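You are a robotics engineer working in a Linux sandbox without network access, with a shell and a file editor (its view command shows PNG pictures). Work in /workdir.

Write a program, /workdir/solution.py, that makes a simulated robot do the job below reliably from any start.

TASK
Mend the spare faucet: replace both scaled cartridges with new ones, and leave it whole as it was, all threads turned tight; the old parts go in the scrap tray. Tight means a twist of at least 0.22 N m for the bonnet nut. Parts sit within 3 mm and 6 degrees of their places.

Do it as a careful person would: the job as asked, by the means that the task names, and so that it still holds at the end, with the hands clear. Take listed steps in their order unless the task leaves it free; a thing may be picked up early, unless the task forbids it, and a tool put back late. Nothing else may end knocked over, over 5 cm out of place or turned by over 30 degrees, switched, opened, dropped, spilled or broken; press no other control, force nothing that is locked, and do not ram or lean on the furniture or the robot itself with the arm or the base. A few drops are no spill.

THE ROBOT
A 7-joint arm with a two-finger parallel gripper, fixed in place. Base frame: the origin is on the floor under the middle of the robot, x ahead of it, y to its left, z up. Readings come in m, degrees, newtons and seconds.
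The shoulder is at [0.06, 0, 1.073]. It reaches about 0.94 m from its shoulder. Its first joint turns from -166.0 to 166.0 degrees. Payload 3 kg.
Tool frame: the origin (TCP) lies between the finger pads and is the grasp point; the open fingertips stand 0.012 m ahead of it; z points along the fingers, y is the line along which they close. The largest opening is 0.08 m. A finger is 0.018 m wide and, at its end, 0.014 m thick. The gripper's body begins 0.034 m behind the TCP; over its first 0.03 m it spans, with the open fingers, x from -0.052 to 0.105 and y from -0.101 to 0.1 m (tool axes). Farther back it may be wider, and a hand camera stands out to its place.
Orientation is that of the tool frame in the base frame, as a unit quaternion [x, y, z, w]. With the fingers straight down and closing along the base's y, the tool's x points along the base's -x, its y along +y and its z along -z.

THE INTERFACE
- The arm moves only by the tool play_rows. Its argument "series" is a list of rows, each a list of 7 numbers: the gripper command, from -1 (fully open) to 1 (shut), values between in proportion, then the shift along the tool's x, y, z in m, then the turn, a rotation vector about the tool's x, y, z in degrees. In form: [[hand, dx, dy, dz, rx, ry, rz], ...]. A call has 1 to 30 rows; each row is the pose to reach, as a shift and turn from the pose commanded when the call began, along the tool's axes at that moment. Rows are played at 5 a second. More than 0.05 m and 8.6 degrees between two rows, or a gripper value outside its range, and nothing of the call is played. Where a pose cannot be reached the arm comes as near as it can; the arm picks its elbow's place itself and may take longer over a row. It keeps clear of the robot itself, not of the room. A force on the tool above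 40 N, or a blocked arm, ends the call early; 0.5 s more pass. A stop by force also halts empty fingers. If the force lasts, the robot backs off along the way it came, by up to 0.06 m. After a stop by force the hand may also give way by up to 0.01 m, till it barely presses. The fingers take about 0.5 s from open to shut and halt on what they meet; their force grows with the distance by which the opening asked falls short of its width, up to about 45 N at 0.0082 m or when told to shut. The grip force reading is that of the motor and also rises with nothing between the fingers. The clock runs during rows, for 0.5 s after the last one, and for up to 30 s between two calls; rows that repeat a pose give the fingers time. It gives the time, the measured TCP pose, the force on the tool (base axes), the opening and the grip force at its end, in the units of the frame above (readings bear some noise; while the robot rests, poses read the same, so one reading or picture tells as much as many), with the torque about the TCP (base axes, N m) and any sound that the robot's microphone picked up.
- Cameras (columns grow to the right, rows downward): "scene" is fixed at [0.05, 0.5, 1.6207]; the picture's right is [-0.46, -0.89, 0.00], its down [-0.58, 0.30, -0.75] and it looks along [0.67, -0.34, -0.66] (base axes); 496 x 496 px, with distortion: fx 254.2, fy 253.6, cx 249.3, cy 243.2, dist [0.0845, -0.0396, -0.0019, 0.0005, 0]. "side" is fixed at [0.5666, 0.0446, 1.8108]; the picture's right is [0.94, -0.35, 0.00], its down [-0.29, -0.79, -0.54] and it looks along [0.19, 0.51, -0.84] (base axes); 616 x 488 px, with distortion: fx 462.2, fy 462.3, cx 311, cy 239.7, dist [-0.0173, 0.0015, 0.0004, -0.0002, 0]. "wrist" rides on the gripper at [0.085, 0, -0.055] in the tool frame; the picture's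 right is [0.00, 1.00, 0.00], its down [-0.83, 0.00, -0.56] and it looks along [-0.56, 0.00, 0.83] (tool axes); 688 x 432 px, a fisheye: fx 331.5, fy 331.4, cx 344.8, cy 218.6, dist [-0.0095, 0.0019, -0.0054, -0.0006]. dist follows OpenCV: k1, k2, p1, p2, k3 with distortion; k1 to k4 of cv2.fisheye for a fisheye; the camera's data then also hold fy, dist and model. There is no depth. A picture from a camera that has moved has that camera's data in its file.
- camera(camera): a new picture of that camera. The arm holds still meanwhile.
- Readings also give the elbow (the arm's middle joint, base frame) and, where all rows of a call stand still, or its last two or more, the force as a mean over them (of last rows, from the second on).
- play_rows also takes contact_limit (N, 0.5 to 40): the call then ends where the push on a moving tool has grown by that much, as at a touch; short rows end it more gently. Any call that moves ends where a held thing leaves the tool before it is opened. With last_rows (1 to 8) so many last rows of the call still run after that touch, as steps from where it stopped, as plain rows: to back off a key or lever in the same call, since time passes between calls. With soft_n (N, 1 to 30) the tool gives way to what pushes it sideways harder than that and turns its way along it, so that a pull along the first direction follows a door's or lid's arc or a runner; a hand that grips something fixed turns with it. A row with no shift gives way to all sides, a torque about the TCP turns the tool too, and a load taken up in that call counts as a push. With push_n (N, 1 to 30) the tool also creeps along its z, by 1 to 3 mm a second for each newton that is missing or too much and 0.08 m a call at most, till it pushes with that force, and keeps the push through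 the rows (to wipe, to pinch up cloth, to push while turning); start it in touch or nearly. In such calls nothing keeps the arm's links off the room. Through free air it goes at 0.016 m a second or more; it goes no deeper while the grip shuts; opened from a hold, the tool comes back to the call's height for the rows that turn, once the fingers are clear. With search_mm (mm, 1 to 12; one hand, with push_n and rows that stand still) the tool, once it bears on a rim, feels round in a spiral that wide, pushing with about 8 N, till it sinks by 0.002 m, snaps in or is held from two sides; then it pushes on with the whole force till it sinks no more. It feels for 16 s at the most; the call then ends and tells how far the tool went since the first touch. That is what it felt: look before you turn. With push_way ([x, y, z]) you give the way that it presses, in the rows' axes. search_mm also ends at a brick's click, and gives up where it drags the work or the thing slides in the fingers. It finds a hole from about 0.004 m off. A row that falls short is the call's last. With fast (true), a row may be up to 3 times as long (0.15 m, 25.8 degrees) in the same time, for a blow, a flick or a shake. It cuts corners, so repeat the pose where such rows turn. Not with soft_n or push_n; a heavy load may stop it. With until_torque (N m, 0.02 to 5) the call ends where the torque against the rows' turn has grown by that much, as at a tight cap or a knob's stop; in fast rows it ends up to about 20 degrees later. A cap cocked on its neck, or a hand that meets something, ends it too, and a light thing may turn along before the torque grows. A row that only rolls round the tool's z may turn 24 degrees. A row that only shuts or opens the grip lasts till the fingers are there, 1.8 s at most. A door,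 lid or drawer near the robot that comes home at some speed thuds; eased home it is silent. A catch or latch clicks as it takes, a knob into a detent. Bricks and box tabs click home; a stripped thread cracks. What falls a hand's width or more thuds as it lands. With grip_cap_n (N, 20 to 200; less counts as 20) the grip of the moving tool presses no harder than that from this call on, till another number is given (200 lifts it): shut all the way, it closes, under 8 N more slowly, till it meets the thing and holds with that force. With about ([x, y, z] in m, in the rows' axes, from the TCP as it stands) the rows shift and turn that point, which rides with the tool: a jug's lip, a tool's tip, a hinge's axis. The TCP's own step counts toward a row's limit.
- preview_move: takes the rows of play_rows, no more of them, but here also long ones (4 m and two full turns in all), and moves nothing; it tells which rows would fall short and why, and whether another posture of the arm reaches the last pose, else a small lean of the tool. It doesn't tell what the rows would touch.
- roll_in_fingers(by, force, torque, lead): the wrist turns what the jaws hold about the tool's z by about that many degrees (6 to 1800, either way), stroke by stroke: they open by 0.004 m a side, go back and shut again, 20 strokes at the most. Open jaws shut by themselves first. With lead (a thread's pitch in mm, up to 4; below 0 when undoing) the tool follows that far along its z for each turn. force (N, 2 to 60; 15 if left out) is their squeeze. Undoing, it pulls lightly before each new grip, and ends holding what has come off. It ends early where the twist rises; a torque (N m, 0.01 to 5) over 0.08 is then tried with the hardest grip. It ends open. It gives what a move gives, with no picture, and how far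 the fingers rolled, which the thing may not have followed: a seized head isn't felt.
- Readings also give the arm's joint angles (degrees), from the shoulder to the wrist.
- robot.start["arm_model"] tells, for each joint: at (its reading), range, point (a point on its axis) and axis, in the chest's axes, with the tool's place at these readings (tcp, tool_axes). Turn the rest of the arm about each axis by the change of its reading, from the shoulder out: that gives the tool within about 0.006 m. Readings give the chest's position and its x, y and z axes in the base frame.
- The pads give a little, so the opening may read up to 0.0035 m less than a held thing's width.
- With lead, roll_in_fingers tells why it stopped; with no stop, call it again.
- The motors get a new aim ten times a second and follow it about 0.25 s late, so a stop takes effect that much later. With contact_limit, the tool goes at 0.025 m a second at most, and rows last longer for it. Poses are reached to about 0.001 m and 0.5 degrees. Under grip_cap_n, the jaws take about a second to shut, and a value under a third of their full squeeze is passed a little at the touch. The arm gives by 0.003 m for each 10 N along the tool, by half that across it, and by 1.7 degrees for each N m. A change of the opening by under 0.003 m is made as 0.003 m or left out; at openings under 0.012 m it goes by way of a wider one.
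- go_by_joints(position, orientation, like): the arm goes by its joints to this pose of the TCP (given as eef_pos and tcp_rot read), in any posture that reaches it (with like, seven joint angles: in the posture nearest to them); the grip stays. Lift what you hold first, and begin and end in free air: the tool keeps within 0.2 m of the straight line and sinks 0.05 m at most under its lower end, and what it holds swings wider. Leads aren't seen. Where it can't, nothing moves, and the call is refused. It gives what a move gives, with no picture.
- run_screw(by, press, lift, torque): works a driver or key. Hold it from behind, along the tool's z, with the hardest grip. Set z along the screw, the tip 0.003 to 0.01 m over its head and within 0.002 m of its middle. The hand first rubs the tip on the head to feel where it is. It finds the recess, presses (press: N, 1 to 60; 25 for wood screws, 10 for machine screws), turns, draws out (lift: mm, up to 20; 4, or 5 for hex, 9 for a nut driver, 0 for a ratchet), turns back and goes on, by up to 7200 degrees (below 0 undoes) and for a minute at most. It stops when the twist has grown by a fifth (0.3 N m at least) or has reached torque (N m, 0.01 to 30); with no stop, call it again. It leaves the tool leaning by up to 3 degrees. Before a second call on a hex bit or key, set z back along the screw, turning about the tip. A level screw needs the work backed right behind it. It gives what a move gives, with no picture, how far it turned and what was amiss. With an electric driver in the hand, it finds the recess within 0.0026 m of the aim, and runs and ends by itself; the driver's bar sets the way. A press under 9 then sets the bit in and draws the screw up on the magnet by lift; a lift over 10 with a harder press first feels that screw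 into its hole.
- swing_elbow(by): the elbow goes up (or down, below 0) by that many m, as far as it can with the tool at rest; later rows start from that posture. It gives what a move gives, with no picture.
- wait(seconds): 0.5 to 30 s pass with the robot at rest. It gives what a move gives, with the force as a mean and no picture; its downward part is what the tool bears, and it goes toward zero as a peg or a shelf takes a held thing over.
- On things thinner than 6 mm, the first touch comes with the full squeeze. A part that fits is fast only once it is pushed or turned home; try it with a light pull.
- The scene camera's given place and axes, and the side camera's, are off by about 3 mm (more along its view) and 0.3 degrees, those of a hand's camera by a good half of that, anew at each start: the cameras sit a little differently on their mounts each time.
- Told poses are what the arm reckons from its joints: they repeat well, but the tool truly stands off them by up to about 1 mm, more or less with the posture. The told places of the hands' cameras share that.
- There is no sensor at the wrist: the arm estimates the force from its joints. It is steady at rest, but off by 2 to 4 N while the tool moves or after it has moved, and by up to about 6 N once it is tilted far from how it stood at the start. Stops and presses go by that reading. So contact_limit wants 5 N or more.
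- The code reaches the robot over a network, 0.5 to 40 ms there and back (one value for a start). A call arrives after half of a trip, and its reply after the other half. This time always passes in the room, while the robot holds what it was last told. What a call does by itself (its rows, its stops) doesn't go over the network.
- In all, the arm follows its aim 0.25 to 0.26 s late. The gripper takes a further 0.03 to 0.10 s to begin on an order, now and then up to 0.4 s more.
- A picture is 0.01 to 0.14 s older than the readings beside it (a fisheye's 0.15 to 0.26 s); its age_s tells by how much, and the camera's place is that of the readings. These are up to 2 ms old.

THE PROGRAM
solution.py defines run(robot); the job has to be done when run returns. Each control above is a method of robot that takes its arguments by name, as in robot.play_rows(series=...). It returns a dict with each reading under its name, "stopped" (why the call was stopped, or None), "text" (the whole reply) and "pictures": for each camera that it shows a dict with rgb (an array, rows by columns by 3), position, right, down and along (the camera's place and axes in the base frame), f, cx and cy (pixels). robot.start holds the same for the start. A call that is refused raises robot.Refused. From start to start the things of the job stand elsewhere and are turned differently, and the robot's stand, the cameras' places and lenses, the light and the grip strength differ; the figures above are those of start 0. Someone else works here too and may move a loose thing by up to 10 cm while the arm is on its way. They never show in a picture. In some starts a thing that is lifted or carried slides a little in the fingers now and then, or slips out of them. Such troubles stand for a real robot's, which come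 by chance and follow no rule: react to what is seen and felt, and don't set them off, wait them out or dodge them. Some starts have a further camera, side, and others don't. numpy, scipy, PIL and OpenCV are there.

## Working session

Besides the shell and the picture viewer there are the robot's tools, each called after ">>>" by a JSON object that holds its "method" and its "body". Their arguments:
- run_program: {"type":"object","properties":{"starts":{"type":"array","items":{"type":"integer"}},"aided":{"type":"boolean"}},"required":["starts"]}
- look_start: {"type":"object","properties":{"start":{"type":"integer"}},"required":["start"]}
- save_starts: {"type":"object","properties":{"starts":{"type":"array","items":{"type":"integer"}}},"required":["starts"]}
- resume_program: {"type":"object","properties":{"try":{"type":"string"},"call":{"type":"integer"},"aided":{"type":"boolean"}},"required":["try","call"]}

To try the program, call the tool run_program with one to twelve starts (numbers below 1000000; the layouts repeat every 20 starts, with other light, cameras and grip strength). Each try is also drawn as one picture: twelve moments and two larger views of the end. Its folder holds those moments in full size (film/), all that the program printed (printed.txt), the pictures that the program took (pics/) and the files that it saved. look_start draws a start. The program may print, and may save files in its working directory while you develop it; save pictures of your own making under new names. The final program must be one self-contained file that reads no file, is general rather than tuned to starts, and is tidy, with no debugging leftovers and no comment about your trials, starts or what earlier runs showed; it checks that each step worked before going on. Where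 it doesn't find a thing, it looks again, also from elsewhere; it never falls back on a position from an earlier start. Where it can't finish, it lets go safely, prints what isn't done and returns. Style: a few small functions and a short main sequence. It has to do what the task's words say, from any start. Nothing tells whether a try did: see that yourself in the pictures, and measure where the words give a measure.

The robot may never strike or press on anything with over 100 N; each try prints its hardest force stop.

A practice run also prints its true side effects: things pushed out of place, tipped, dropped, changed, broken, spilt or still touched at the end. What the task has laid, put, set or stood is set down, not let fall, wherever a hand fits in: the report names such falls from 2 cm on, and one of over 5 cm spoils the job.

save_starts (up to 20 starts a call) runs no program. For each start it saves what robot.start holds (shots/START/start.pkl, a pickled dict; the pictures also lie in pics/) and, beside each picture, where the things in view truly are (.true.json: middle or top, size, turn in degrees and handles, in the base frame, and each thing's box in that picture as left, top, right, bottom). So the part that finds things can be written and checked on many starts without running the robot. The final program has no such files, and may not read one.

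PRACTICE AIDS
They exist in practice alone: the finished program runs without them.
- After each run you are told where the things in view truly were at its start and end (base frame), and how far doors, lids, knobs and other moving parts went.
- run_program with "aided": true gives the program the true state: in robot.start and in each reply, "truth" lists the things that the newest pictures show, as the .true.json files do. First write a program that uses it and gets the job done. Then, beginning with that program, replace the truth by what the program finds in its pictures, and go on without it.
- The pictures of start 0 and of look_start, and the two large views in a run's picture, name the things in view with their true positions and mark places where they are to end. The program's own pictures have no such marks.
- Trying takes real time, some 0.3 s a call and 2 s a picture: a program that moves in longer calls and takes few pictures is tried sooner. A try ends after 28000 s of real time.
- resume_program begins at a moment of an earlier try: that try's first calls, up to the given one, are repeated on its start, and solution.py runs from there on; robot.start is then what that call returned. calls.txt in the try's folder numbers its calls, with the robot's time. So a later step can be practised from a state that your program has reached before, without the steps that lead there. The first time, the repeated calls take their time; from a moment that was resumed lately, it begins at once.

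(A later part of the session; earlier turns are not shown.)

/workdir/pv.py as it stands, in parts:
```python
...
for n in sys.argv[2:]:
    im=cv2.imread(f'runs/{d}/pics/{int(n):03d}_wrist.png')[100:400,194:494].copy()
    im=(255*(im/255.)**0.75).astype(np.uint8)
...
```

View /workdir/runs/072_start590/film.png

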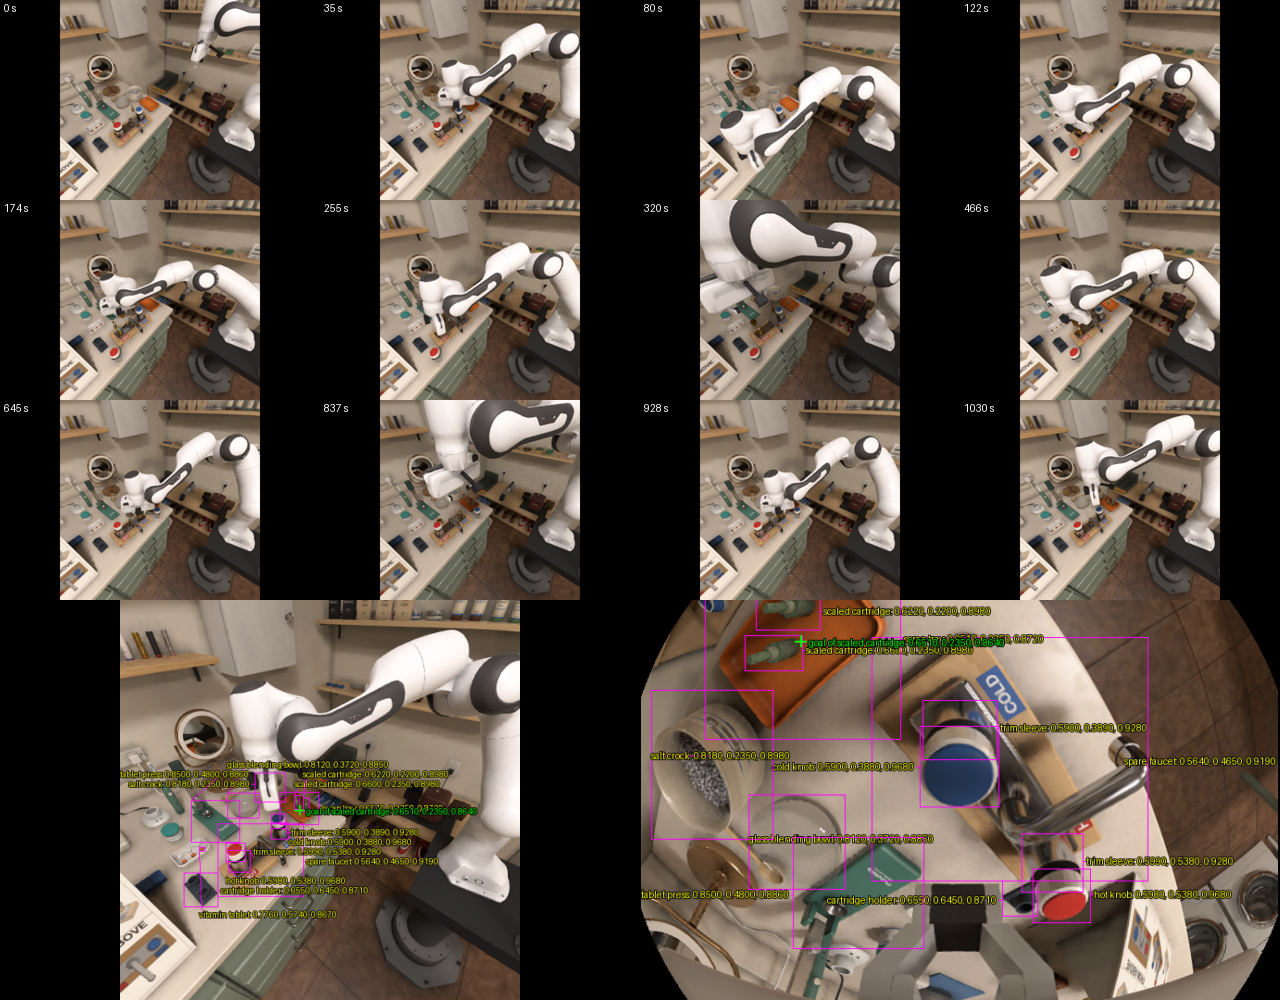

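View /workdir/runs/072_start589/film.png

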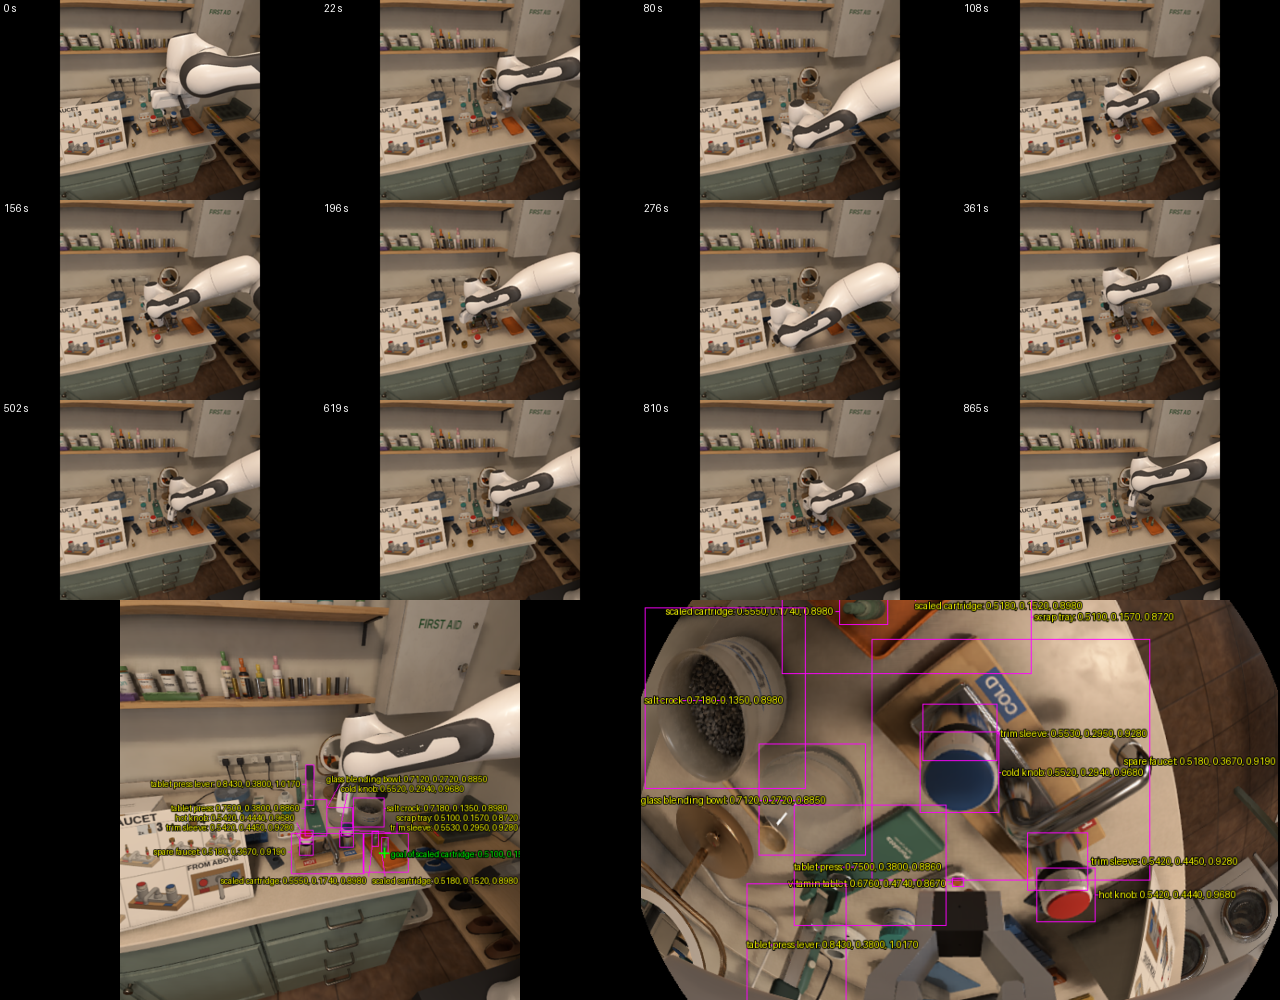

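>>> {"method": "run_program", "body": {"starts": [594,596,597,598,599,601,602,603,7013,7015,7020,7008]}}

```text
start 594: the program ran to its end; ended at 1909 s after 860 calls; force stops 0; side effects: fc knob hot broken; picture: runs/073_start594/film.png
truly, at the start (base frame, m): spare faucet middle [0.565, 0.457, 0.919], turned -73.0 degrees; brass cartridge middle [0.494, 0.672, 0.894], turned -77.0 degrees; trim sleeve middle [0.572, 0.537, 0.928], turned -73.0 degrees; brass cartridge middle [0.679, 0.653, 0.894], turned -16.0 degrees; trim sleeve middle [0.616, 0.394, 0.928], turned -73.0 degrees; hot knob middle [0.572, 0.537, 0.968], turned -73.0 degrees; cold knob middle [0.616, 0.394, 0.968], turned -73.0 degrees; scrap tray top [0.565, 0.233, 0.864], turned -94.0 degrees; scrap tray middle [0.565, 0.233, 0.872], turned -94.0 degrees; salt crock middle [0.768, 0.235, 0.898], turned -90.0 degrees
truly, at the end (base frame, m): spare faucet middle [0.565, 0.458, 0.919], turned -73.0 degrees; brass cartridge middle [0.494, 0.672, 0.894], turned -77.0 degrees; trim sleeve middle [0.571, 0.538, 0.928], turned 147.0 degrees; brass cartridge middle [0.571, 0.538, 0.94], turned -15.0 degrees; trim sleeve middle [0.615, 0.395, 0.928], turned -73.0 degrees; hot knob middle [7.11, -14.941, -60.001], turned 124.0 degrees; cold knob middle [0.615, 0.395, 0.968], turned -73.0 degrees; scaled cartridge middle [0.571, 0.236, 0.898], turned -71.0 degrees; scrap tray top [0.565, 0.233, 0.864], turned -94.0 degrees; glass blending bowl middle [0.762, 0.372, 0.885], turned -90.0 degrees; scrap tray middle [0.565, 0.233, 0.872], turned -94.0 degrees; tablet press lever middle [0.893, 0.48, 1.017], turned to 95.0 degrees (shut 0.0, open 95.0); vitamin tablet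 middle [0.726, 0.574, 0.867], turned -90.0 degrees; cartridge holder middle [0.605, 0.645, 0.871], turned -90.0 degrees; vitamin tablet middle [0.726, 0.602, 0.867], turned -90.0 degrees; calcium tablet middle [0.754, 0.574, 0.867], turned -90.0 degrees
truly, parts that move: tablet press lever turns from 0 (shut) to 95 (open) degrees: 95 at the start, 95 to 95 on the way, 95 at the end; makeup mirror head turns from 0 (shut) to 35 (open) degrees: -0 at the start, -0 to -0 on the way, -0 at the end; saturday morning lid turns from 0 (shut) to 110 (open) degrees: -0 at the start, -0 to -0 on the way, -0 at the end; friday morning lid turns from 0 (shut) to 110 (open) degrees: -0 at the start, -0 to -0 on the way, -0 at the end; top right bench drawer slides from 0 (shut) to 359 (open) mm: 0 at the start, 0 to 0 on the way, 0 at the end; thursday morning lid turns from 0 (shut) to 110 (open) degrees: -0 at the start, -0 to -0 on the way, -0 at the end; mirror dimmer turns from 0 (shut) to 120 (open) degrees: 0 at the start, 0 to 0 on the way, 0 at the end
Trouble with the hot knob and sleeve: the hot knob and sleeve does not go on.
Trouble with the hot knob and sleeve: the hot knob and sleeve is not where it should be.
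Trouble with the hot knob and sleeve: the hot knob is not where it should be.
Trouble with the hot knob: the hot knob is not where it should be.
Trouble with the hot knob: the fingers caught more than the hot knob.
Trouble with the hot knob: the hot knob is not where it should be.
Trouble with the hot knob: the hot knob is not where it should be.
Trouble with the hot knob: the hot knob is not where it should be.
Trouble with the hot knob: the hand has no room at the hot knob.
Trouble with the hot knob: the hand has no room at the hot knob.
Trouble with the hot knob: the hand has no room at the hot knob.
Trouble with the sleeve: the hot knob could not be dealt with.
Trouble with the sleeve: the sleeve is not where it should be.
Trouble with the sleeve: the bonnet nut is not where it should be.
Trouble with the hot knob: the hand has no room at the hot knob.
Trouble with the hot knob: the hand has no room at the hot knob.
Trouble with the hot knob: the hand has no room at the hot knob.
Trouble with the hot knob: the hand has no room at the hot knob.
Trouble with the hot knob: the hand has no room at the hot knob.
Trouble with the hot knob: the hand has no room at the hot knob.
Trouble with the hot knob: the hand has no room at the hot knob.
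Trouble with the hot knob: the hand has no room at the hot knob.
Not mended: the cold and the hot side, because the hot knob could not be dealt with.

start 596: the program ran to its end; ended at 821 s after 435 calls; force stops 0; side effects: none; picture: runs/073_start596/film.png
truly, at the start (base frame, m): spare faucet middle [0.568, 0.462, 0.919], turned -102.0 degrees; brass cartridge middle [0.596, 0.647, 0.9], turned -78.0 degrees; trim sleeve middle [0.613, 0.529, 0.928], turned -102.0 degrees; brass cartridge middle [0.468, 0.678, 0.894], turned -6.0 degrees; trim sleeve middle [0.582, 0.382, 0.928], turned -102.0 degrees; hot knob middle [0.613, 0.529, 0.968], turned -102.0 degrees; cold knob middle [0.582, 0.382, 0.968], turned -102.0 degrees; scrap tray top [0.566, 0.238, 0.864], turned -90.0 degrees; scrap tray middle [0.566, 0.238, 0.872], turned -90.0 degrees; salt crock middle [0.768, 0.235, 0.898], turned -90.0 degrees; glass blending bowl middle [0.762, 0.372, 0.885], turned -90.0 degrees
truly, at the end (base frame, m): spare faucet middle [0.568, 0.462, 0.919], turned -102.0 degrees; brass cartridge middle [0.612, 0.53, 0.94], turned -46.0 degrees; trim sleeve middle [0.612, 0.53, 0.928], turned -102.0 degrees; brass cartridge middle [0.582, 0.383, 0.94], turned -7.0 degrees; trim sleeve middle [0.583, 0.384, 0.928], turned -106.0 degrees; hot knob middle [0.612, 0.53, 0.968], turned -102.0 degrees; cold knob middle [0.582, 0.383, 0.968], turned -102.0 degrees; scaled cartridge middle [0.571, 0.234, 0.898], turned -101.0 degrees; scaled cartridge middle [0.608, 0.249, 0.898], turned -108.0 degrees; scrap tray top [0.566, 0.238, 0.864], turned -90.0 degrees; scrap tray middle [0.566, 0.238, 0.872], turned -90.0 degrees; glass blending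 bowl middle [0.762, 0.372, 0.885], turned -90.0 degrees; salt crock middle [0.768, 0.235, 0.898], turned -90.0 degrees; vitamin tablet middle [0.726, 0.574, 0.867], turned -90.0 degrees; tablet press middle [0.8, 0.48, 0.886], turned -90.0 degrees; calcium tablet middle [0.754, 0.574, 0.867], turned -90.0 degrees
truly, parts that move: tablet press lever turns from 0 (shut) to 95 (open) degrees: 95 at the start, 95 to 95 on the way, 95 at the end; saturday morning lid turns from 0 (shut) to 110 (open) degrees: -0 at the start, -0 to -0 on the way, -0 at the end; friday morning lid turns from 0 (shut) to 110 (open) degrees: -0 at the start, -0 to -0 on the way, -0 at the end; top right bench drawer slides from 0 (shut) to 359 (open) mm: 0 at the start, 0 to 0 on the way, 0 at the end; thursday morning lid turns from 0 (shut) to 110 (open) degrees: -0 at the start, -0 to -0 on the way, -0 at the end; wednesday morning lid turns from 0 (shut) to 110 (open) degrees: -0 at the start, -0 to -0 on the way, -0 at the end
Both cartridges are replaced.

start 597: the program ran to its end; ended at 854 s after 446 calls; force stops 0; side effects: none; picture: runs/073_start597/film.png
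truly, at the start (base frame, m): spare faucet middle [0.524, 0.46, 0.919], turned -92.0 degrees; brass cartridge middle [0.526, 0.644, 0.9], turned -105.0 degrees; trim sleeve middle [0.556, 0.534, 0.928], turned -92.0 degrees; brass cartridge middle [0.654, 0.338, 0.894], turned 147.0 degrees; trim sleeve middle [0.551, 0.384, 0.928], turned -92.0 degrees; hot knob middle [0.556, 0.534, 0.968], turned -92.0 degrees; cold knob middle [0.551, 0.384, 0.968], turned -92.0 degrees; scrap tray top [0.608, 0.229, 0.864], turned -86.0 degrees
truly, at the end (base frame, m): spare faucet middle [0.523, 0.46, 0.919], turned -91.0 degrees; brass cartridge middle [0.554, 0.535, 0.94], turned -55.0 degrees; trim sleeve middle [0.555, 0.534, 0.928], turned -92.0 degrees; brass cartridge middle [0.551, 0.385, 0.94], turned 147.0 degrees; trim sleeve middle [0.551, 0.385, 0.928], turned -93.0 degrees; hot knob middle [0.554, 0.534, 0.968], turned -90.0 degrees; cold knob middle [0.551, 0.384, 0.968], turned -93.0 degrees; scaled cartridge middle [0.615, 0.227, 0.898], turned -92.0 degrees; scaled cartridge middle [0.577, 0.204, 0.898], turned -112.0 degrees; scrap tray top [0.608, 0.229, 0.864], turned -86.0 degrees; scrap tray middle [0.608, 0.229, 0.872], turned -86.0 degrees; glass blending bowl middle [0.762, 0.372, 0.885], turned -90.0 degrees; salt crock middle [0.768, 0.235, 0.898], turned -90.0 degrees; cartridge holder middle [0.553, 0.637, 0.871], turned -105.0 degrees; vitamin tablet middle [0.726, 0.574, 0.867], turned -90.0 degrees; tablet press middle [0.8, 0.48, 0.886], turned -90.0 degrees
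truly, parts that move: saturday morning lid turns from 0 (shut) to 110 (open) degrees: -0 at the start, -0 to -0 on the way, -0 at the end; friday morning lid turns from 0 (shut) to 110 (open) degrees: -0 at the start, -0 to -0 on the way, -0 at the end; top right bench drawer slides from 0 (shut) to 359 (open) mm: 0 at the start, 0 to 0 on the way, 0 at the end; tablet press lever turns from 0 (shut) to 95 (open) degrees: 95 at the start, 95 to 95 on the way, 95 at the end; thursday morning lid turns from 0 (shut) to 110 (open) degrees: -0 at the start, -0 to -0 on the way, -0 at the end
Both cartridges are replaced.

start 598: the program ran to its end; ended at 837 s after 459 calls; force stops 0; side effects: none; picture: runs/073_start598/film.png
truly, at the start (base frame, m): spare faucet middle [0.475, 0.342, 0.919], turned -91.0 degrees; brass cartridge middle [0.44, 0.527, 0.894], turned 126.0 degrees; trim sleeve middle [0.506, 0.417, 0.928], turned -91.0 degrees; brass cartridge middle [0.623, 0.443, 0.894], turned -165.0 degrees; trim sleeve middle [0.503, 0.267, 0.928], turned -91.0 degrees; hot knob middle [0.506, 0.417, 0.968], turned -91.0 degrees; cold knob middle [0.503, 0.267, 0.968], turned -91.0 degrees; scrap tray top [0.47, 0.13, 0.864], turned -80.0 degrees; scrap tray middle [0.47, 0.13, 0.872], turned -80.0 degrees
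truly, at the end (base frame, m): spare faucet middle [0.475, 0.342, 0.919], turned -92.0 degrees; brass cartridge middle [0.502, 0.267, 0.94], turned 125.0 degrees; trim sleeve middle [0.507, 0.417, 0.928], turned -91.0 degrees; brass cartridge middle [0.507, 0.417, 0.94], turned -165.0 degrees; trim sleeve middle [0.502, 0.266, 0.928], turned -96.0 degrees; hot knob middle [0.506, 0.417, 0.968], turned -90.0 degrees; cold knob middle [0.502, 0.267, 0.968], turned -90.0 degrees; scaled cartridge middle [0.472, 0.131, 0.898], turned -89.0 degrees; scaled cartridge middle [0.503, 0.152, 0.898], turned -96.0 degrees; scrap tray top [0.47, 0.13, 0.864], turned -80.0 degrees; scrap tray middle [0.47, 0.13, 0.872], turned -80.0 degrees; glass blending bowl middle [0.712, 0.272, 0.885], turned -90.0 degrees; salt crock middle [0.718, 0.135, 0.898], turned -90.0 degrees; vitamin tablet middle [0.676, 0.474, 0.867], turned -90.0 degrees; tablet press middle [0.75, 0.38, 0.886], turned -90.0 degrees; cartridge holder middle [0.555, 0.545, 0.871], turned -90.0 degrees
truly, parts that move: saturday morning lid turns from 0 (shut) to 110 (open) degrees: -0 at the start, -0 to -0 on the way, -0 at the end; friday morning lid turns from 0 (shut) to 110 (open) degrees: -0 at the start, -0 to -0 on the way, -0 at the end; thursday morning lid turns from 0 (shut) to 110 (open) degrees: -0 at the start, -0 to -0 on the way, -0 at the end; top right bench drawer slides from 0 (shut) to 359 (open) mm: 0 at the start, 0 to 0 on the way, 0 at the end; tablet press lever turns from 0 (shut) to 95 (open) degrees: 95 at the start, 95 to 95 on the way, 95 at the end
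Both cartridges are replaced.

start 599: the program ran to its end; ended at 809 s after 445 calls; force stops 0; side effects: none; picture: runs/073_start599/film.png
truly, at the start (base frame, m): spare faucet middle [0.456, 0.489, 0.919], turned -90.0 degrees; brass cartridge middle [0.59, 0.61, 0.894], turned 154.0 degrees; trim sleeve middle [0.486, 0.563, 0.928], turned -90.0 degrees; brass cartridge middle [0.535, 0.643, 0.894], turned 95.0 degrees; trim sleeve middle [0.485, 0.413, 0.928], turned -90.0 degrees; hot knob middle [0.486, 0.563, 0.968], turned -90.0 degrees; cold knob middle [0.485, 0.413, 0.968], turned -90.0 degrees; scrap tray top [0.474, 0.269, 0.864], turned -92.0 degrees; scrap tray middle [0.474, 0.269, 0.872], turned -92.0 degrees; salt crock middle [0.718, 0.285, 0.898], turned -90.0 degrees
truly, at the end (base frame, m): spare faucet middle [0.456, 0.488, 0.919], turned -90.0 degrees; brass cartridge middle [0.485, 0.413, 0.94], turned 154.0 degrees; trim sleeve middle [0.486, 0.563, 0.928], turned -90.0 degrees; brass cartridge middle [0.486, 0.562, 0.94], turned 93.0 degrees; trim sleeve middle [0.486, 0.413, 0.928], turned -90.0 degrees; hot knob middle [0.486, 0.563, 0.968], turned -90.0 degrees; cold knob middle [0.485, 0.413, 0.968], turned -90.0 degrees; scaled cartridge middle [0.48, 0.265, 0.898], turned -89.0 degrees; scaled cartridge middle [0.435, 0.281, 0.898], turned -97.0 degrees; scrap tray top [0.474, 0.269, 0.864], turned -92.0 degrees; scrap tray middle [0.474, 0.269, 0.872], turned -92.0 degrees; glass blending bowl middle [0.712, 0.422, 0.885], turned -90.0 degrees; salt crock middle [0.718, 0.285, 0.898], turned -90.0 degrees; cartridge holder middle [0.555, 0.695, 0.871], turned -90.0 degrees; tablet press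 middle [0.75, 0.53, 0.886], turned -90.0 degrees; tablet dish middle [0.69, 0.65, 0.868], turned -90.0 degrees
truly, parts that move: saturday morning lid turns from 0 (shut) to 110 (open) degrees: -0 at the start, -0 to -0 on the way, -0 at the end; top right bench drawer slides from 0 (shut) to 359 (open) mm: 0 at the start, 0 to 0 on the way, 0 at the end; friday morning lid turns from 0 (shut) to 110 (open) degrees: -0 at the start, -0 to -0 on the way, -0 at the end; tablet press lever turns from 0 (shut) to 95 (open) degrees: 95 at the start, 95 to 95 on the way, 95 at the end; thursday morning lid turns from 0 (shut) to 110 (open) degrees: -0 at the start, -0 to -0 on the way, -0 at the end; wednesday morning lid turns from 0 (shut) to 110 (open) degrees: -0 at the start, -0 to -0 on the way, -0 at the end
Both cartridges are replaced.

start 601: the program ran to its end; ended at 1139 s after 609 calls; force stops 1, the hardest at 40 N; side effects: none; picture: runs/073_start601/film.png
truly, at the start (base frame, m): spare faucet middle [0.539, 0.362, 0.919], turned -99.0 degrees; brass cartridge middle [0.587, 0.596, 0.894], turned -35.0 degrees; trim sleeve middle [0.58, 0.432, 0.928], turned -99.0 degrees; brass cartridge middle [0.461, 0.533, 0.894], turned 79.0 degrees; trim sleeve middle [0.557, 0.283, 0.928], turned -99.0 degrees; hot knob middle [0.58, 0.432, 0.968], turned -99.0 degrees; cold knob middle [0.557, 0.283, 0.968], turned -99.0 degrees; scrap tray top [0.52, 0.154, 0.864], turned -88.0 degrees; scrap tray middle [0.52, 0.154, 0.872], turned -88.0 degrees; salt crock middle [0.768, 0.135, 0.898], turned -90.0 degrees
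truly, at the end (base frame, m): spare faucet middle [0.539, 0.361, 0.919], turned -99.0 degrees; brass cartridge middle [0.557, 0.282, 0.94], turned -33.0 degrees; trim sleeve middle [0.581, 0.43, 0.928], turned 95.0 degrees; brass cartridge middle [0.58, 0.431, 0.94], turned 80.0 degrees; trim sleeve middle [0.558, 0.281, 0.928], turned -101.0 degrees; hot knob middle [0.58, 0.431, 0.968], turned -96.0 degrees; cold knob middle [0.557, 0.282, 0.968], turned -99.0 degrees; scaled cartridge middle [0.525, 0.152, 0.898], turned -96.0 degrees; scaled cartridge middle [0.489, 0.13, 0.898], turned -117.0 degrees; scrap tray top [0.52, 0.154, 0.864], turned -88.0 degrees; scrap tray middle [0.52, 0.154, 0.872], turned -88.0 degrees; glass blending bowl middle [0.762, 0.272, 0.885], turned -90.0 degrees; salt crock middle [0.768, 0.135, 0.898], turned -90.0 degrees; tablet press middle [0.8, 0.38, 0.886], turned -90.0 degrees; cartridge holder middle [0.605, 0.545, 0.871], turned -90.0 degrees; calcium tablet middle [0.754, 0.474, 0.867], turned -90.0 degrees
truly, parts that move: tablet press lever turns from 0 (shut) to 95 (open) degrees: 95 at the start, 95 to 95 on the way, 95 at the end; saturday morning lid turns from 0 (shut) to 110 (open) degrees: -0 at the start, -0 to -0 on the way, -0 at the end; friday morning lid turns from 0 (shut) to 110 (open) degrees: -0 at the start, -0 to -0 on the way, -0 at the end; thursday morning lid turns from 0 (shut) to 110 (open) degrees: -0 at the start, -0 to -0 on the way, -0 at the end; top right bench drawer slides from 0 (shut) to 359 (open) mm: 0 at the start, 0 to 0 on the way, 0 at the end; wednesday morning lid turns from 0 (shut) to 110 (open) degrees: -0 at the start, -0 to -0 on the way, -0 at the end; tuesday morning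 lid turns from 0 (shut) to 110 (open) degrees: -0 at the start, -0 to -0 on the way, -0 at the end
Trouble with the bonnet nut: the nut did not run down its thread.
Trouble with the hot knob and sleeve: the part has shifted in the fingers.
Both cartridges are replaced.

start 602: the program ran to its end; ended at 1045 s after 550 calls; force stops 0; side effects: none; picture: runs/073_start602/film.png
truly, at the start (base frame, m): spare faucet middle [0.458, 0.497, 0.919], turned -95.0 degrees; brass cartridge middle [0.58, 0.725, 0.894], turned 118.0 degrees; trim sleeve middle [0.495, 0.569, 0.928], turned -95.0 degrees; brass cartridge middle [0.351, 0.663, 0.894], turned 19.0 degrees; trim sleeve middle [0.481, 0.42, 0.928], turned -95.0 degrees; hot knob middle [0.495, 0.569, 0.968], turned -95.0 degrees; cold knob middle [0.481, 0.42, 0.968], turned -95.0 degrees; scrap tray top [0.478, 0.272, 0.864], turned -92.0 degrees
truly, at the end (base frame, m): spare faucet middle [0.458, 0.497, 0.919], turned -95.0 degrees; trim sleeve middle [0.495, 0.57, 0.928], turned -95.0 degrees; brass cartridge middle [0.495, 0.57, 0.94], turned 17.0 degrees; trim sleeve middle [0.481, 0.42, 0.928], turned -95.0 degrees; hot knob middle [0.495, 0.569, 0.968], turned -95.0 degrees; cold knob middle [0.481, 0.42, 0.968], turned -95.0 degrees; scaled cartridge middle [0.481, 0.265, 0.898], turned -95.0 degrees; scaled cartridge middle [0.525, 0.287, 0.898], turned -103.0 degrees; scrap tray top [0.478, 0.272, 0.864], turned -92.0 degrees; scrap tray middle [0.478, 0.272, 0.872], turned -92.0 degrees; glass blending bowl middle [0.662, 0.422, 0.885], turned -90.0 degrees; salt crock middle [0.668, 0.285, 0.898], turned -90.0 degrees; tablet press middle [0.7, 0.53,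 0.886], turned -90.0 degrees; vitamin tablet middle [0.626, 0.624, 0.867], turned -90.0 degrees; tablet press lever middle [0.793, 0.53, 1.017], turned to 95.0 degrees (shut 0.0, open 95.0); calcium tablet middle [0.654, 0.624, 0.867], turned -90.0 degrees
truly, parts that move: tablet press lever turns from 0 (shut) to 95 (open) degrees: 95 at the start, 95 to 95 on the way, 95 at the end; saturday morning lid turns from 0 (shut) to 110 (open) degrees: -0 at the start, -0 to -0 on the way, -0 at the end; top right bench drawer slides from 0 (shut) to 359 (open) mm: 0 at the start, 0 to 0 on the way, 0 at the end; friday morning lid turns from 0 (shut) to 110 (open) degrees: -0 at the start, -0 to -0 on the way, -0 at the end; thursday morning lid turns from 0 (shut) to 110 (open) degrees: -0 at the start, -0 to -0 on the way, -0 at the end
Trouble with the new cartridge: the new cartridge has slid in the fingers.
Trouble with the bonnet nut: the bonnet nut is not where it should be.
Both cartridges are replaced.

start 603: the program ran to its end; ended at 842 s after 456 calls; force stops 0; side effects: none; picture: runs/073_start603/film.png
truly, at the start (base frame, m): spare faucet middle [0.478, 0.494, 0.919], turned -93.0 degrees; brass cartridge middle [0.408, 0.665, 0.894], turned -14.0 degrees; trim sleeve middle [0.512, 0.568, 0.928], turned -93.0 degrees; brass cartridge middle [0.624, 0.601, 0.894], turned -172.0 degrees; trim sleeve middle [0.504, 0.418, 0.928], turned -93.0 degrees; hot knob middle [0.512, 0.568, 0.968], turned -93.0 degrees; cold knob middle [0.504, 0.418, 0.968], turned -93.0 degrees; scrap tray top [0.467, 0.284, 0.864], turned -93.0 degrees; scrap tray middle [0.467, 0.284, 0.872], turned -93.0 degrees
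truly, at the end (base frame, m): spare faucet middle [0.478, 0.495, 0.919], turned -93.0 degrees; brass cartridge middle [0.505, 0.419, 0.94], turned -14.0 degrees; trim sleeve middle [0.512, 0.569, 0.928], turned -93.0 degrees; brass cartridge middle [0.511, 0.568, 0.94], turned -169.0 degrees; trim sleeve middle [0.504, 0.418, 0.928], turned -95.0 degrees; hot knob middle [0.511, 0.568, 0.968], turned -92.0 degrees; cold knob middle [0.504, 0.418, 0.968], turned -92.0 degrees; scaled cartridge middle [0.472, 0.279, 0.898], turned -93.0 degrees; scaled cartridge middle [0.429, 0.264, 0.898], turned -109.0 degrees; scrap tray top [0.467, 0.284, 0.864], turned -93.0 degrees; scrap tray middle [0.467, 0.284, 0.872], turned -93.0 degrees; glass blending bowl middle [0.712, 0.422, 0.885], turned -90.0 degrees; salt crock middle [0.718, 0.285, 0.898], turned -90.0 degrees; tablet press middle [0.75, 0.53, 0.886], turned -90.0 degrees; cartridge holder middle [0.555, 0.695, 0.871], turned -90.0 degrees; tablet press lever middle [0.843, 0.53, 1.017], turned to 95.0 degrees (shut 0.0, open 95.0)
truly, parts that move: tablet press lever turns from 0 (shut) to 95 (open) degrees: 95 at the start, 95 to 95 on the way, 95 at the end; saturday morning lid turns from 0 (shut) to 110 (open) degrees: -0 at the start, -0 to -0 on the way, -0 at the end; friday morning lid turns from 0 (shut) to 110 (open) degrees: -0 at the start, -0 to -0 on the way, -0 at the end; top right bench drawer slides from 0 (shut) to 359 (open) mm: 0 at the start, 0 to 0 on the way, 0 at the end; thursday morning lid turns from 0 (shut) to 110 (open) degrees: -0 at the start, -0 to -0 on the way, -0 at the end
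Both cartridges are replaced.

start 7013: the program ran to its end; ended at 942 s after 495 calls; force stops 0; side effects: none; picture: runs/073_start7013/film.png
truly, at the start (base frame, m): spare faucet middle [0.596, 0.454, 0.919], turned -77.0 degrees; brass cartridge middle [0.631, 0.695, 0.9], turned -98.0 degrees; trim sleeve middle [0.608, 0.534, 0.928], turned -77.0 degrees; brass cartridge middle [0.572, 0.649, 0.894], turned 2.0 degrees; trim sleeve middle [0.643, 0.388, 0.928], turned -77.0 degrees; hot knob middle [0.608, 0.534, 0.968], turned -77.0 degrees; cold knob middle [0.643, 0.388, 0.968], turned -77.0 degrees; scrap tray top [0.596, 0.243, 0.864], turned -91.0 degrees; scrap tray middle [0.596, 0.243, 0.872], turned -91.0 degrees
truly, at the end (base frame, m): spare faucet middle [0.596, 0.454, 0.919], turned -77.0 degrees; brass cartridge middle [0.608, 0.534, 0.94], turned -62.0 degrees; trim sleeve middle [0.608, 0.535, 0.928], turned -77.0 degrees; brass cartridge middle [0.642, 0.389, 0.94], turned -4.0 degrees; trim sleeve middle [0.642, 0.39, 0.928], turned -77.0 degrees; hot knob middle [0.608, 0.534, 0.968], turned -78.0 degrees; cold knob middle [0.642, 0.388, 0.968], turned -77.0 degrees; scaled cartridge middle [0.6, 0.242, 0.898], turned -76.0 degrees; scaled cartridge middle [0.555, 0.227, 0.898], turned -79.0 degrees; scrap tray top [0.596, 0.243, 0.864], turned -91.0 degrees; scrap tray middle [0.596, 0.243, 0.872], turned -91.0 degrees; glass blending bowl middle [0.812, 0.372, 0.885], turned -90.0 degrees; salt crock middle [0.818, 0.235, 0.898], turned -90.0 degrees; vitamin tablet middle [0.776, 0.574, 0.867], turned -90.0 degrees; tablet press middle [0.85, 0.48, 0.886], turned -90.0 degrees; tablet press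 lever middle [0.943, 0.48, 1.017], turned to 95.0 degrees (shut 0.0, open 95.0)
truly, parts that move: tablet press lever turns from 0 (shut) to 95 (open) degrees: 95 at the start, 95 to 95 on the way, 95 at the end; top right bench drawer slides from 0 (shut) to 359 (open) mm: 0 at the start, 0 to 0 on the way, 0 at the end; saturday morning lid turns from 0 (shut) to 110 (open) degrees: -0 at the start, -0 to -0 on the way, -0 at the end; friday morning lid turns from 0 (shut) to 110 (open) degrees: -0 at the start, -0 to -0 on the way, -0 at the end; thursday morning lid turns from 0 (shut) to 110 (open) degrees: -0 at the start, -0 to -0 on the way, -0 at the end; wednesday morning lid turns from 0 (shut) to 110 (open) degrees: -0 at the start, -0 to -0 on the way, -0 at the end; tuesday morning lid turns from 0 (shut) to 110 (open) degrees: -0 at the start, -0 to -0 on the way, -0 at the end
Both cartridges are replaced.

start 7015: the program ran to its end; ended at 840 s after 465 calls; force stops 0; side effects: none; picture: runs/073_start7015/film.png
truly, at the start (base frame, m): spare faucet middle [0.561, 0.344, 0.919], turned -90.0 degrees; brass cartridge middle [0.517, 0.544, 0.894], turned 35.0 degrees; trim sleeve middle [0.592, 0.419, 0.928], turned -90.0 degrees; brass cartridge middle [0.466, 0.582, 0.894], turned -33.0 degrees; trim sleeve middle [0.591, 0.269, 0.928], turned -90.0 degrees; hot knob middle [0.592, 0.419, 0.968], turned -90.0 degrees; cold knob middle [0.591, 0.269, 0.968], turned -90.0 degrees; scrap tray top [0.517, 0.126, 0.864], turned -84.0 degrees; scrap tray middle [0.517, 0.126, 0.872], turned -84.0 degrees
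truly, at the end (base frame, m): spare faucet middle [0.562, 0.344, 0.919], turned -91.0 degrees; brass cartridge middle [0.593, 0.418, 0.94], turned 35.0 degrees; trim sleeve middle [0.593, 0.419, 0.928], turned -91.0 degrees; brass cartridge middle [0.591, 0.269, 0.94], turned -32.0 degrees; trim sleeve middle [0.591, 0.269, 0.928], turned -90.0 degrees; hot knob middle [0.593, 0.418, 0.968], turned -91.0 degrees; cold knob middle [0.59, 0.268, 0.968], turned -89.0 degrees; scaled cartridge middle [0.525, 0.122, 0.898], turned -89.0 degrees; scaled cartridge middle [0.487, 0.099, 0.898], turned -112.0 degrees; scrap tray top [0.517, 0.126, 0.864], turned -84.0 degrees; glass blending bowl middle [0.762, 0.272, 0.885], turned -90.0 degrees; scrap tray middle [0.517, 0.126, 0.872], turned -84.0 degrees; salt crock middle [0.768, 0.135, 0.898], turned -90.0 degrees; tablet press middle [0.8, 0.38, 0.886], turned -90.0 degrees; vitamin tablet middle [0.726, 0.474, 0.867], turned -90.0 degrees; tablet press lever middle [0.893, 0.38, 1.017], turned to 95.0 degrees (shut 0.0, open 95.0)
truly, parts that move: tablet press lever turns from 0 (shut) to 95 (open) degrees: 95 at the start, 95 to 95 on the way, 95 at the end; saturday morning lid turns from 0 (shut) to 110 (open) degrees: -0 at the start, -0 to -0 on the way, -0 at the end; friday morning lid turns from 0 (shut) to 110 (open) degrees: -0 at the start, -0 to -0 on the way, -0 at the end; top right bench drawer slides from 0 (shut) to 359 (open) mm: 0 at the start, 0 to 0 on the way, 0 at the end; thursday morning lid turns from 0 (shut) to 110 (open) degrees: -0 at the start, -0 to -0 on the way, -0 at the end; wednesday morning lid turns from 0 (shut) to 110 (open) degrees: -0 at the start, -0 to -0 on the way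, -0 at the end
Both cartridges are replaced.

start 7020: the program ran to its end; ended at 958 s after 510 calls; force stops 0; side effects: none; picture: runs/073_start7020/film.png
truly, at the start (base frame, m): spare faucet middle [0.606, 0.457, 0.919], turned -86.0 degrees; brass cartridge middle [0.648, 0.632, 0.9], turned -70.0 degrees; trim sleeve middle [0.63, 0.534, 0.928], turned -86.0 degrees; brass cartridge middle [0.701, 0.651, 0.9], turned -70.0 degrees; trim sleeve middle [0.641, 0.385, 0.928], turned -86.0 degrees; hot knob middle [0.63, 0.534, 0.968], turned -86.0 degrees; cold knob middle [0.641, 0.385, 0.968], turned -86.0 degrees; scrap tray top [0.636, 0.237, 0.864], turned -103.0 degrees; scrap tray middle [0.636, 0.237, 0.872], turned -103.0 degrees
truly, at the end (base frame, m): spare faucet middle [0.606, 0.457, 0.919], turned -86.0 degrees; brass cartridge middle [0.641, 0.385, 0.94], turned -75.0 degrees; trim sleeve middle [0.63, 0.535, 0.928], turned -86.0 degrees; brass cartridge middle [0.63, 0.535, 0.94], turned -70.0 degrees; trim sleeve middle [0.642, 0.386, 0.928], turned -85.0 degrees; hot knob middle [0.63, 0.534, 0.968], turned -86.0 degrees; cold knob middle [0.641, 0.385, 0.968], turned -86.0 degrees; scaled cartridge middle [0.645, 0.235, 0.898], turned -84.0 degrees; scaled cartridge middle [0.6, 0.251, 0.898], turned -88.0 degrees; scrap tray top [0.636, 0.237, 0.864], turned -103.0 degrees; scrap tray middle [0.636, 0.237, 0.872], turned -103.0 degrees; glass blending bowl middle [0.812, 0.372, 0.885], turned -90.0 degrees; salt crock middle [0.818, 0.235, 0.898], turned -90.0 degrees; vitamin tablet middle [0.776, 0.574, 0.867], turned -90.0 degrees; tablet press middle [0.85, 0.48, 0.886], turned -90.0 degrees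; tablet press lever middle [0.943, 0.48, 1.017], turned to 95.0 degrees (shut 0.0, open 95.0)
truly, parts that move: tablet press lever turns from 0 (shut) to 95 (open) degrees: 95 at the start, 95 to 95 on the way, 95 at the end; saturday morning lid turns from 0 (shut) to 110 (open) degrees: -0 at the start, -0 to -0 on the way, -0 at the end; top right bench drawer slides from 0 (shut) to 359 (open) mm: 0 at the start, 0 to 0 on the way, 0 at the end; friday morning lid turns from 0 (shut) to 110 (open) degrees: -0 at the start, -0 to -0 on the way, -0 at the end; thursday morning lid turns from 0 (shut) to 110 (open) degrees: -0 at the start, -0 to -0 on the way, -0 at the end
Trouble with the new cartridge: the new cartridge is not where it should be.
Both cartridges are replaced.

start 7008: the program ran to its end; ended at 886 s after 468 calls; force stops 0; side effects: none; picture: runs/073_start7008/film.png
truly, at the start (base frame, m): spare faucet middle [0.498, 0.506, 0.919], turned -107.0 degrees; brass cartridge middle [0.469, 0.694, 0.894], turned 10.0 degrees; trim sleeve middle [0.549, 0.569, 0.928], turned -107.0 degrees; brass cartridge middle [0.421, 0.735, 0.894], turned -73.0 degrees; trim sleeve middle [0.504, 0.426, 0.928], turned -107.0 degrees; hot knob middle [0.549, 0.569, 0.968], turned -107.0 degrees; cold knob middle [0.504, 0.426, 0.968], turned -107.0 degrees; scrap tray top [0.529, 0.274, 0.864], turned -93.0 degrees; scrap tray middle [0.529, 0.274, 0.872], turned -93.0 degrees
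truly, at the end (base frame, m): spare faucet middle [0.498, 0.506, 0.919], turned -108.0 degrees; brass cartridge middle [0.549, 0.568, 0.94], turned 7.0 degrees; trim sleeve middle [0.55, 0.569, 0.928], turned -108.0 degrees; brass cartridge middle [0.504, 0.426, 0.94], turned -75.0 degrees; trim sleeve middle [0.505, 0.426, 0.928], turned -107.0 degrees; hot knob middle [0.549, 0.568, 0.968], turned -108.0 degrees; cold knob middle [0.504, 0.426, 0.968], turned -107.0 degrees; scaled cartridge middle [0.533, 0.272, 0.898], turned -108.0 degrees; scaled cartridge middle [0.577, 0.287, 0.898], turned -111.0 degrees; scrap tray top [0.529, 0.274, 0.864], turned -93.0 degrees; scrap tray middle [0.529, 0.274, 0.872], turned -93.0 degrees; glass blending bowl middle [0.712, 0.422, 0.885], turned -90.0 degrees; salt crock middle [0.718, 0.285, 0.898], turned -90.0 degrees; vitamin tablet middle [0.676, 0.624, 0.867], turned -90.0 degrees; tablet press middle [0.75, 0.53, 0.886], turned -90.0 degrees; cartridge holder middle [0.555, 0.695, 0.871], turned -90.0 degrees
truly, parts that move: tablet press lever turns from 0 (shut) to 95 (open) degrees: 95 at the start, 95 to 95 on the way, 95 at the end; saturday morning lid turns from 0 (shut) to 110 (open) degrees: -0 at the start, -0 to -0 on the way, -0 at the end; top right bench drawer slides from 0 (shut) to 359 (open) mm: 0 at the start, 0 to 0 on the way, 0 at the end; friday morning lid turns from 0 (shut) to 110 (open) degrees: -0 at the start, -0 to -0 on the way, -0 at the end; thursday morning lid turns from 0 (shut) to 110 (open) degrees: -0 at the start, -0 to -0 on the way, -0 at the end; wednesday morning lid turns from 0 (shut) to 110 (open) degrees: -0 at the start, -0 to -0 on the way, -0 at the end
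Trouble with the bonnet nut: the bonnet nut is not where it should be.
Both cartridges are replaced.
```

```bash
cd /workdir && cat pv.py && ls runs/073_start594/pics | grep png | sed 's/_wrist.png//' | tr '\n' ' ' | cut -c1-900; echo; grep camera runs/073_start594/calls.txt | awk '{printf "%d:%s:%d ", NR,$1,$2}' | cut -c1-900
```

```text
import sys,cv2,numpy as np
# pv.py run n n n ... : middle crops of wrist pictures
d=sys.argv[1]; ims=[]
for n in sys.argv[2:]:
    im=cv2.imread(f'runs/{d}/pics/{int(n):03d}_wrist.png')[100:400,194:494].copy()
    im=(255*(im/255.)**0.75).astype(np.uint8)
    ims.append(cv2.putText(im,n,(3,14),0,.5,(0,255,255),1))
while len(ims)%4: ims.append(0*ims[0])
cv2.imwrite('v/a.png',np.vstack([np.hstack(ims[i:i+4]) for i in range(0,len(ims),4)]))
000_scene.png 000_side.png 000 003 005 008 010 012 014 017 019 023 025 028 030 041 050 054 061 065 117 121 127 130 145 149 151 157 161 168 172 177 182 189 192 211 219 222 271 278 281 291 296 301 303 305 307 309 311 314 316 318 320 322 324 328 333 335 337 339 341 343 345 347 349 352 354 356 360 365 367 369 371 373 375 377 379 381 383 386 388 392 401 403 405 407 409 411 413 415 418 420 422 424 428 434 436 438 440 442 444 446 448 450 452 455 457 469 475 477 479 481 483 485 487 489 491 494 496 498 501 503 507 512 514 516 518 520 522 524 526 528 530 532 534 540 542 544 546 548 550 552 554 556 558 560 562 568 570 572 574 576 578 580 582 584 586 588 590 596 598 600 602 604 606 608 610 612 614 616 618 631 637 639 641 643 645 647 649 651 653 655 658 660 664 670 675 678 684 688 690 692 694 696 698 700 702 704 706 708 710 715 722 724 734 736 738 740 742 744 746 748 750 752 754 756 762 764 766 768 7

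1:3:3 2:5:4 3:7:5 4:9:7 5:11:8 6:13:10 7:15:11 8:17:12 9:20:17 10:22:20 11:24:23 12:26:25 13:35:53 14:42:64 15:45:74 16:51:81 17:54:87 18:96:169 19:99:179 20:104:186 21:107:191 22:120:214 23:123:224 24:125:228 25:130:234 26:134:245 27:140:252 28:143:263 29:148:269 30:152:279 31:159:287 32:161:292 33:179:323 34:186:332 35:189:339 36:233:435 37:239:445 38:242:452 39:251:472 40:256:478 41:261:484 42:263:486 43:265:487 44:267:489 45:269:491 46:271:494 47:273:496 48:275:500 49:277:502 50:279:506 51:281:509 52:283:511 53:286:529 54:291:535 55:293:537 56:295:538 57:297:540 58:299:542 59:301:545 60:303:547 61:305:551 62:307:553 63:309:557 64:311:560 65:313:562 66:316:596 67:321:602 68:323:603 69:325:605 70:327:607 71:329:609 72:331:611 73:333:614 74:335:617 75:337:620 76:339:623 77:341:627 78:343:629 79:346:663 80:355:678 81:357:680 82:359:682 83:361:684 84:363:686 85:365:688 86:367:691 87:369:6
```

```bash
cd /workdir && python3 pv.py 073_start594 41 50 54 61 271 278 281 291 296 328 360 392
```

```text
(no output)
```

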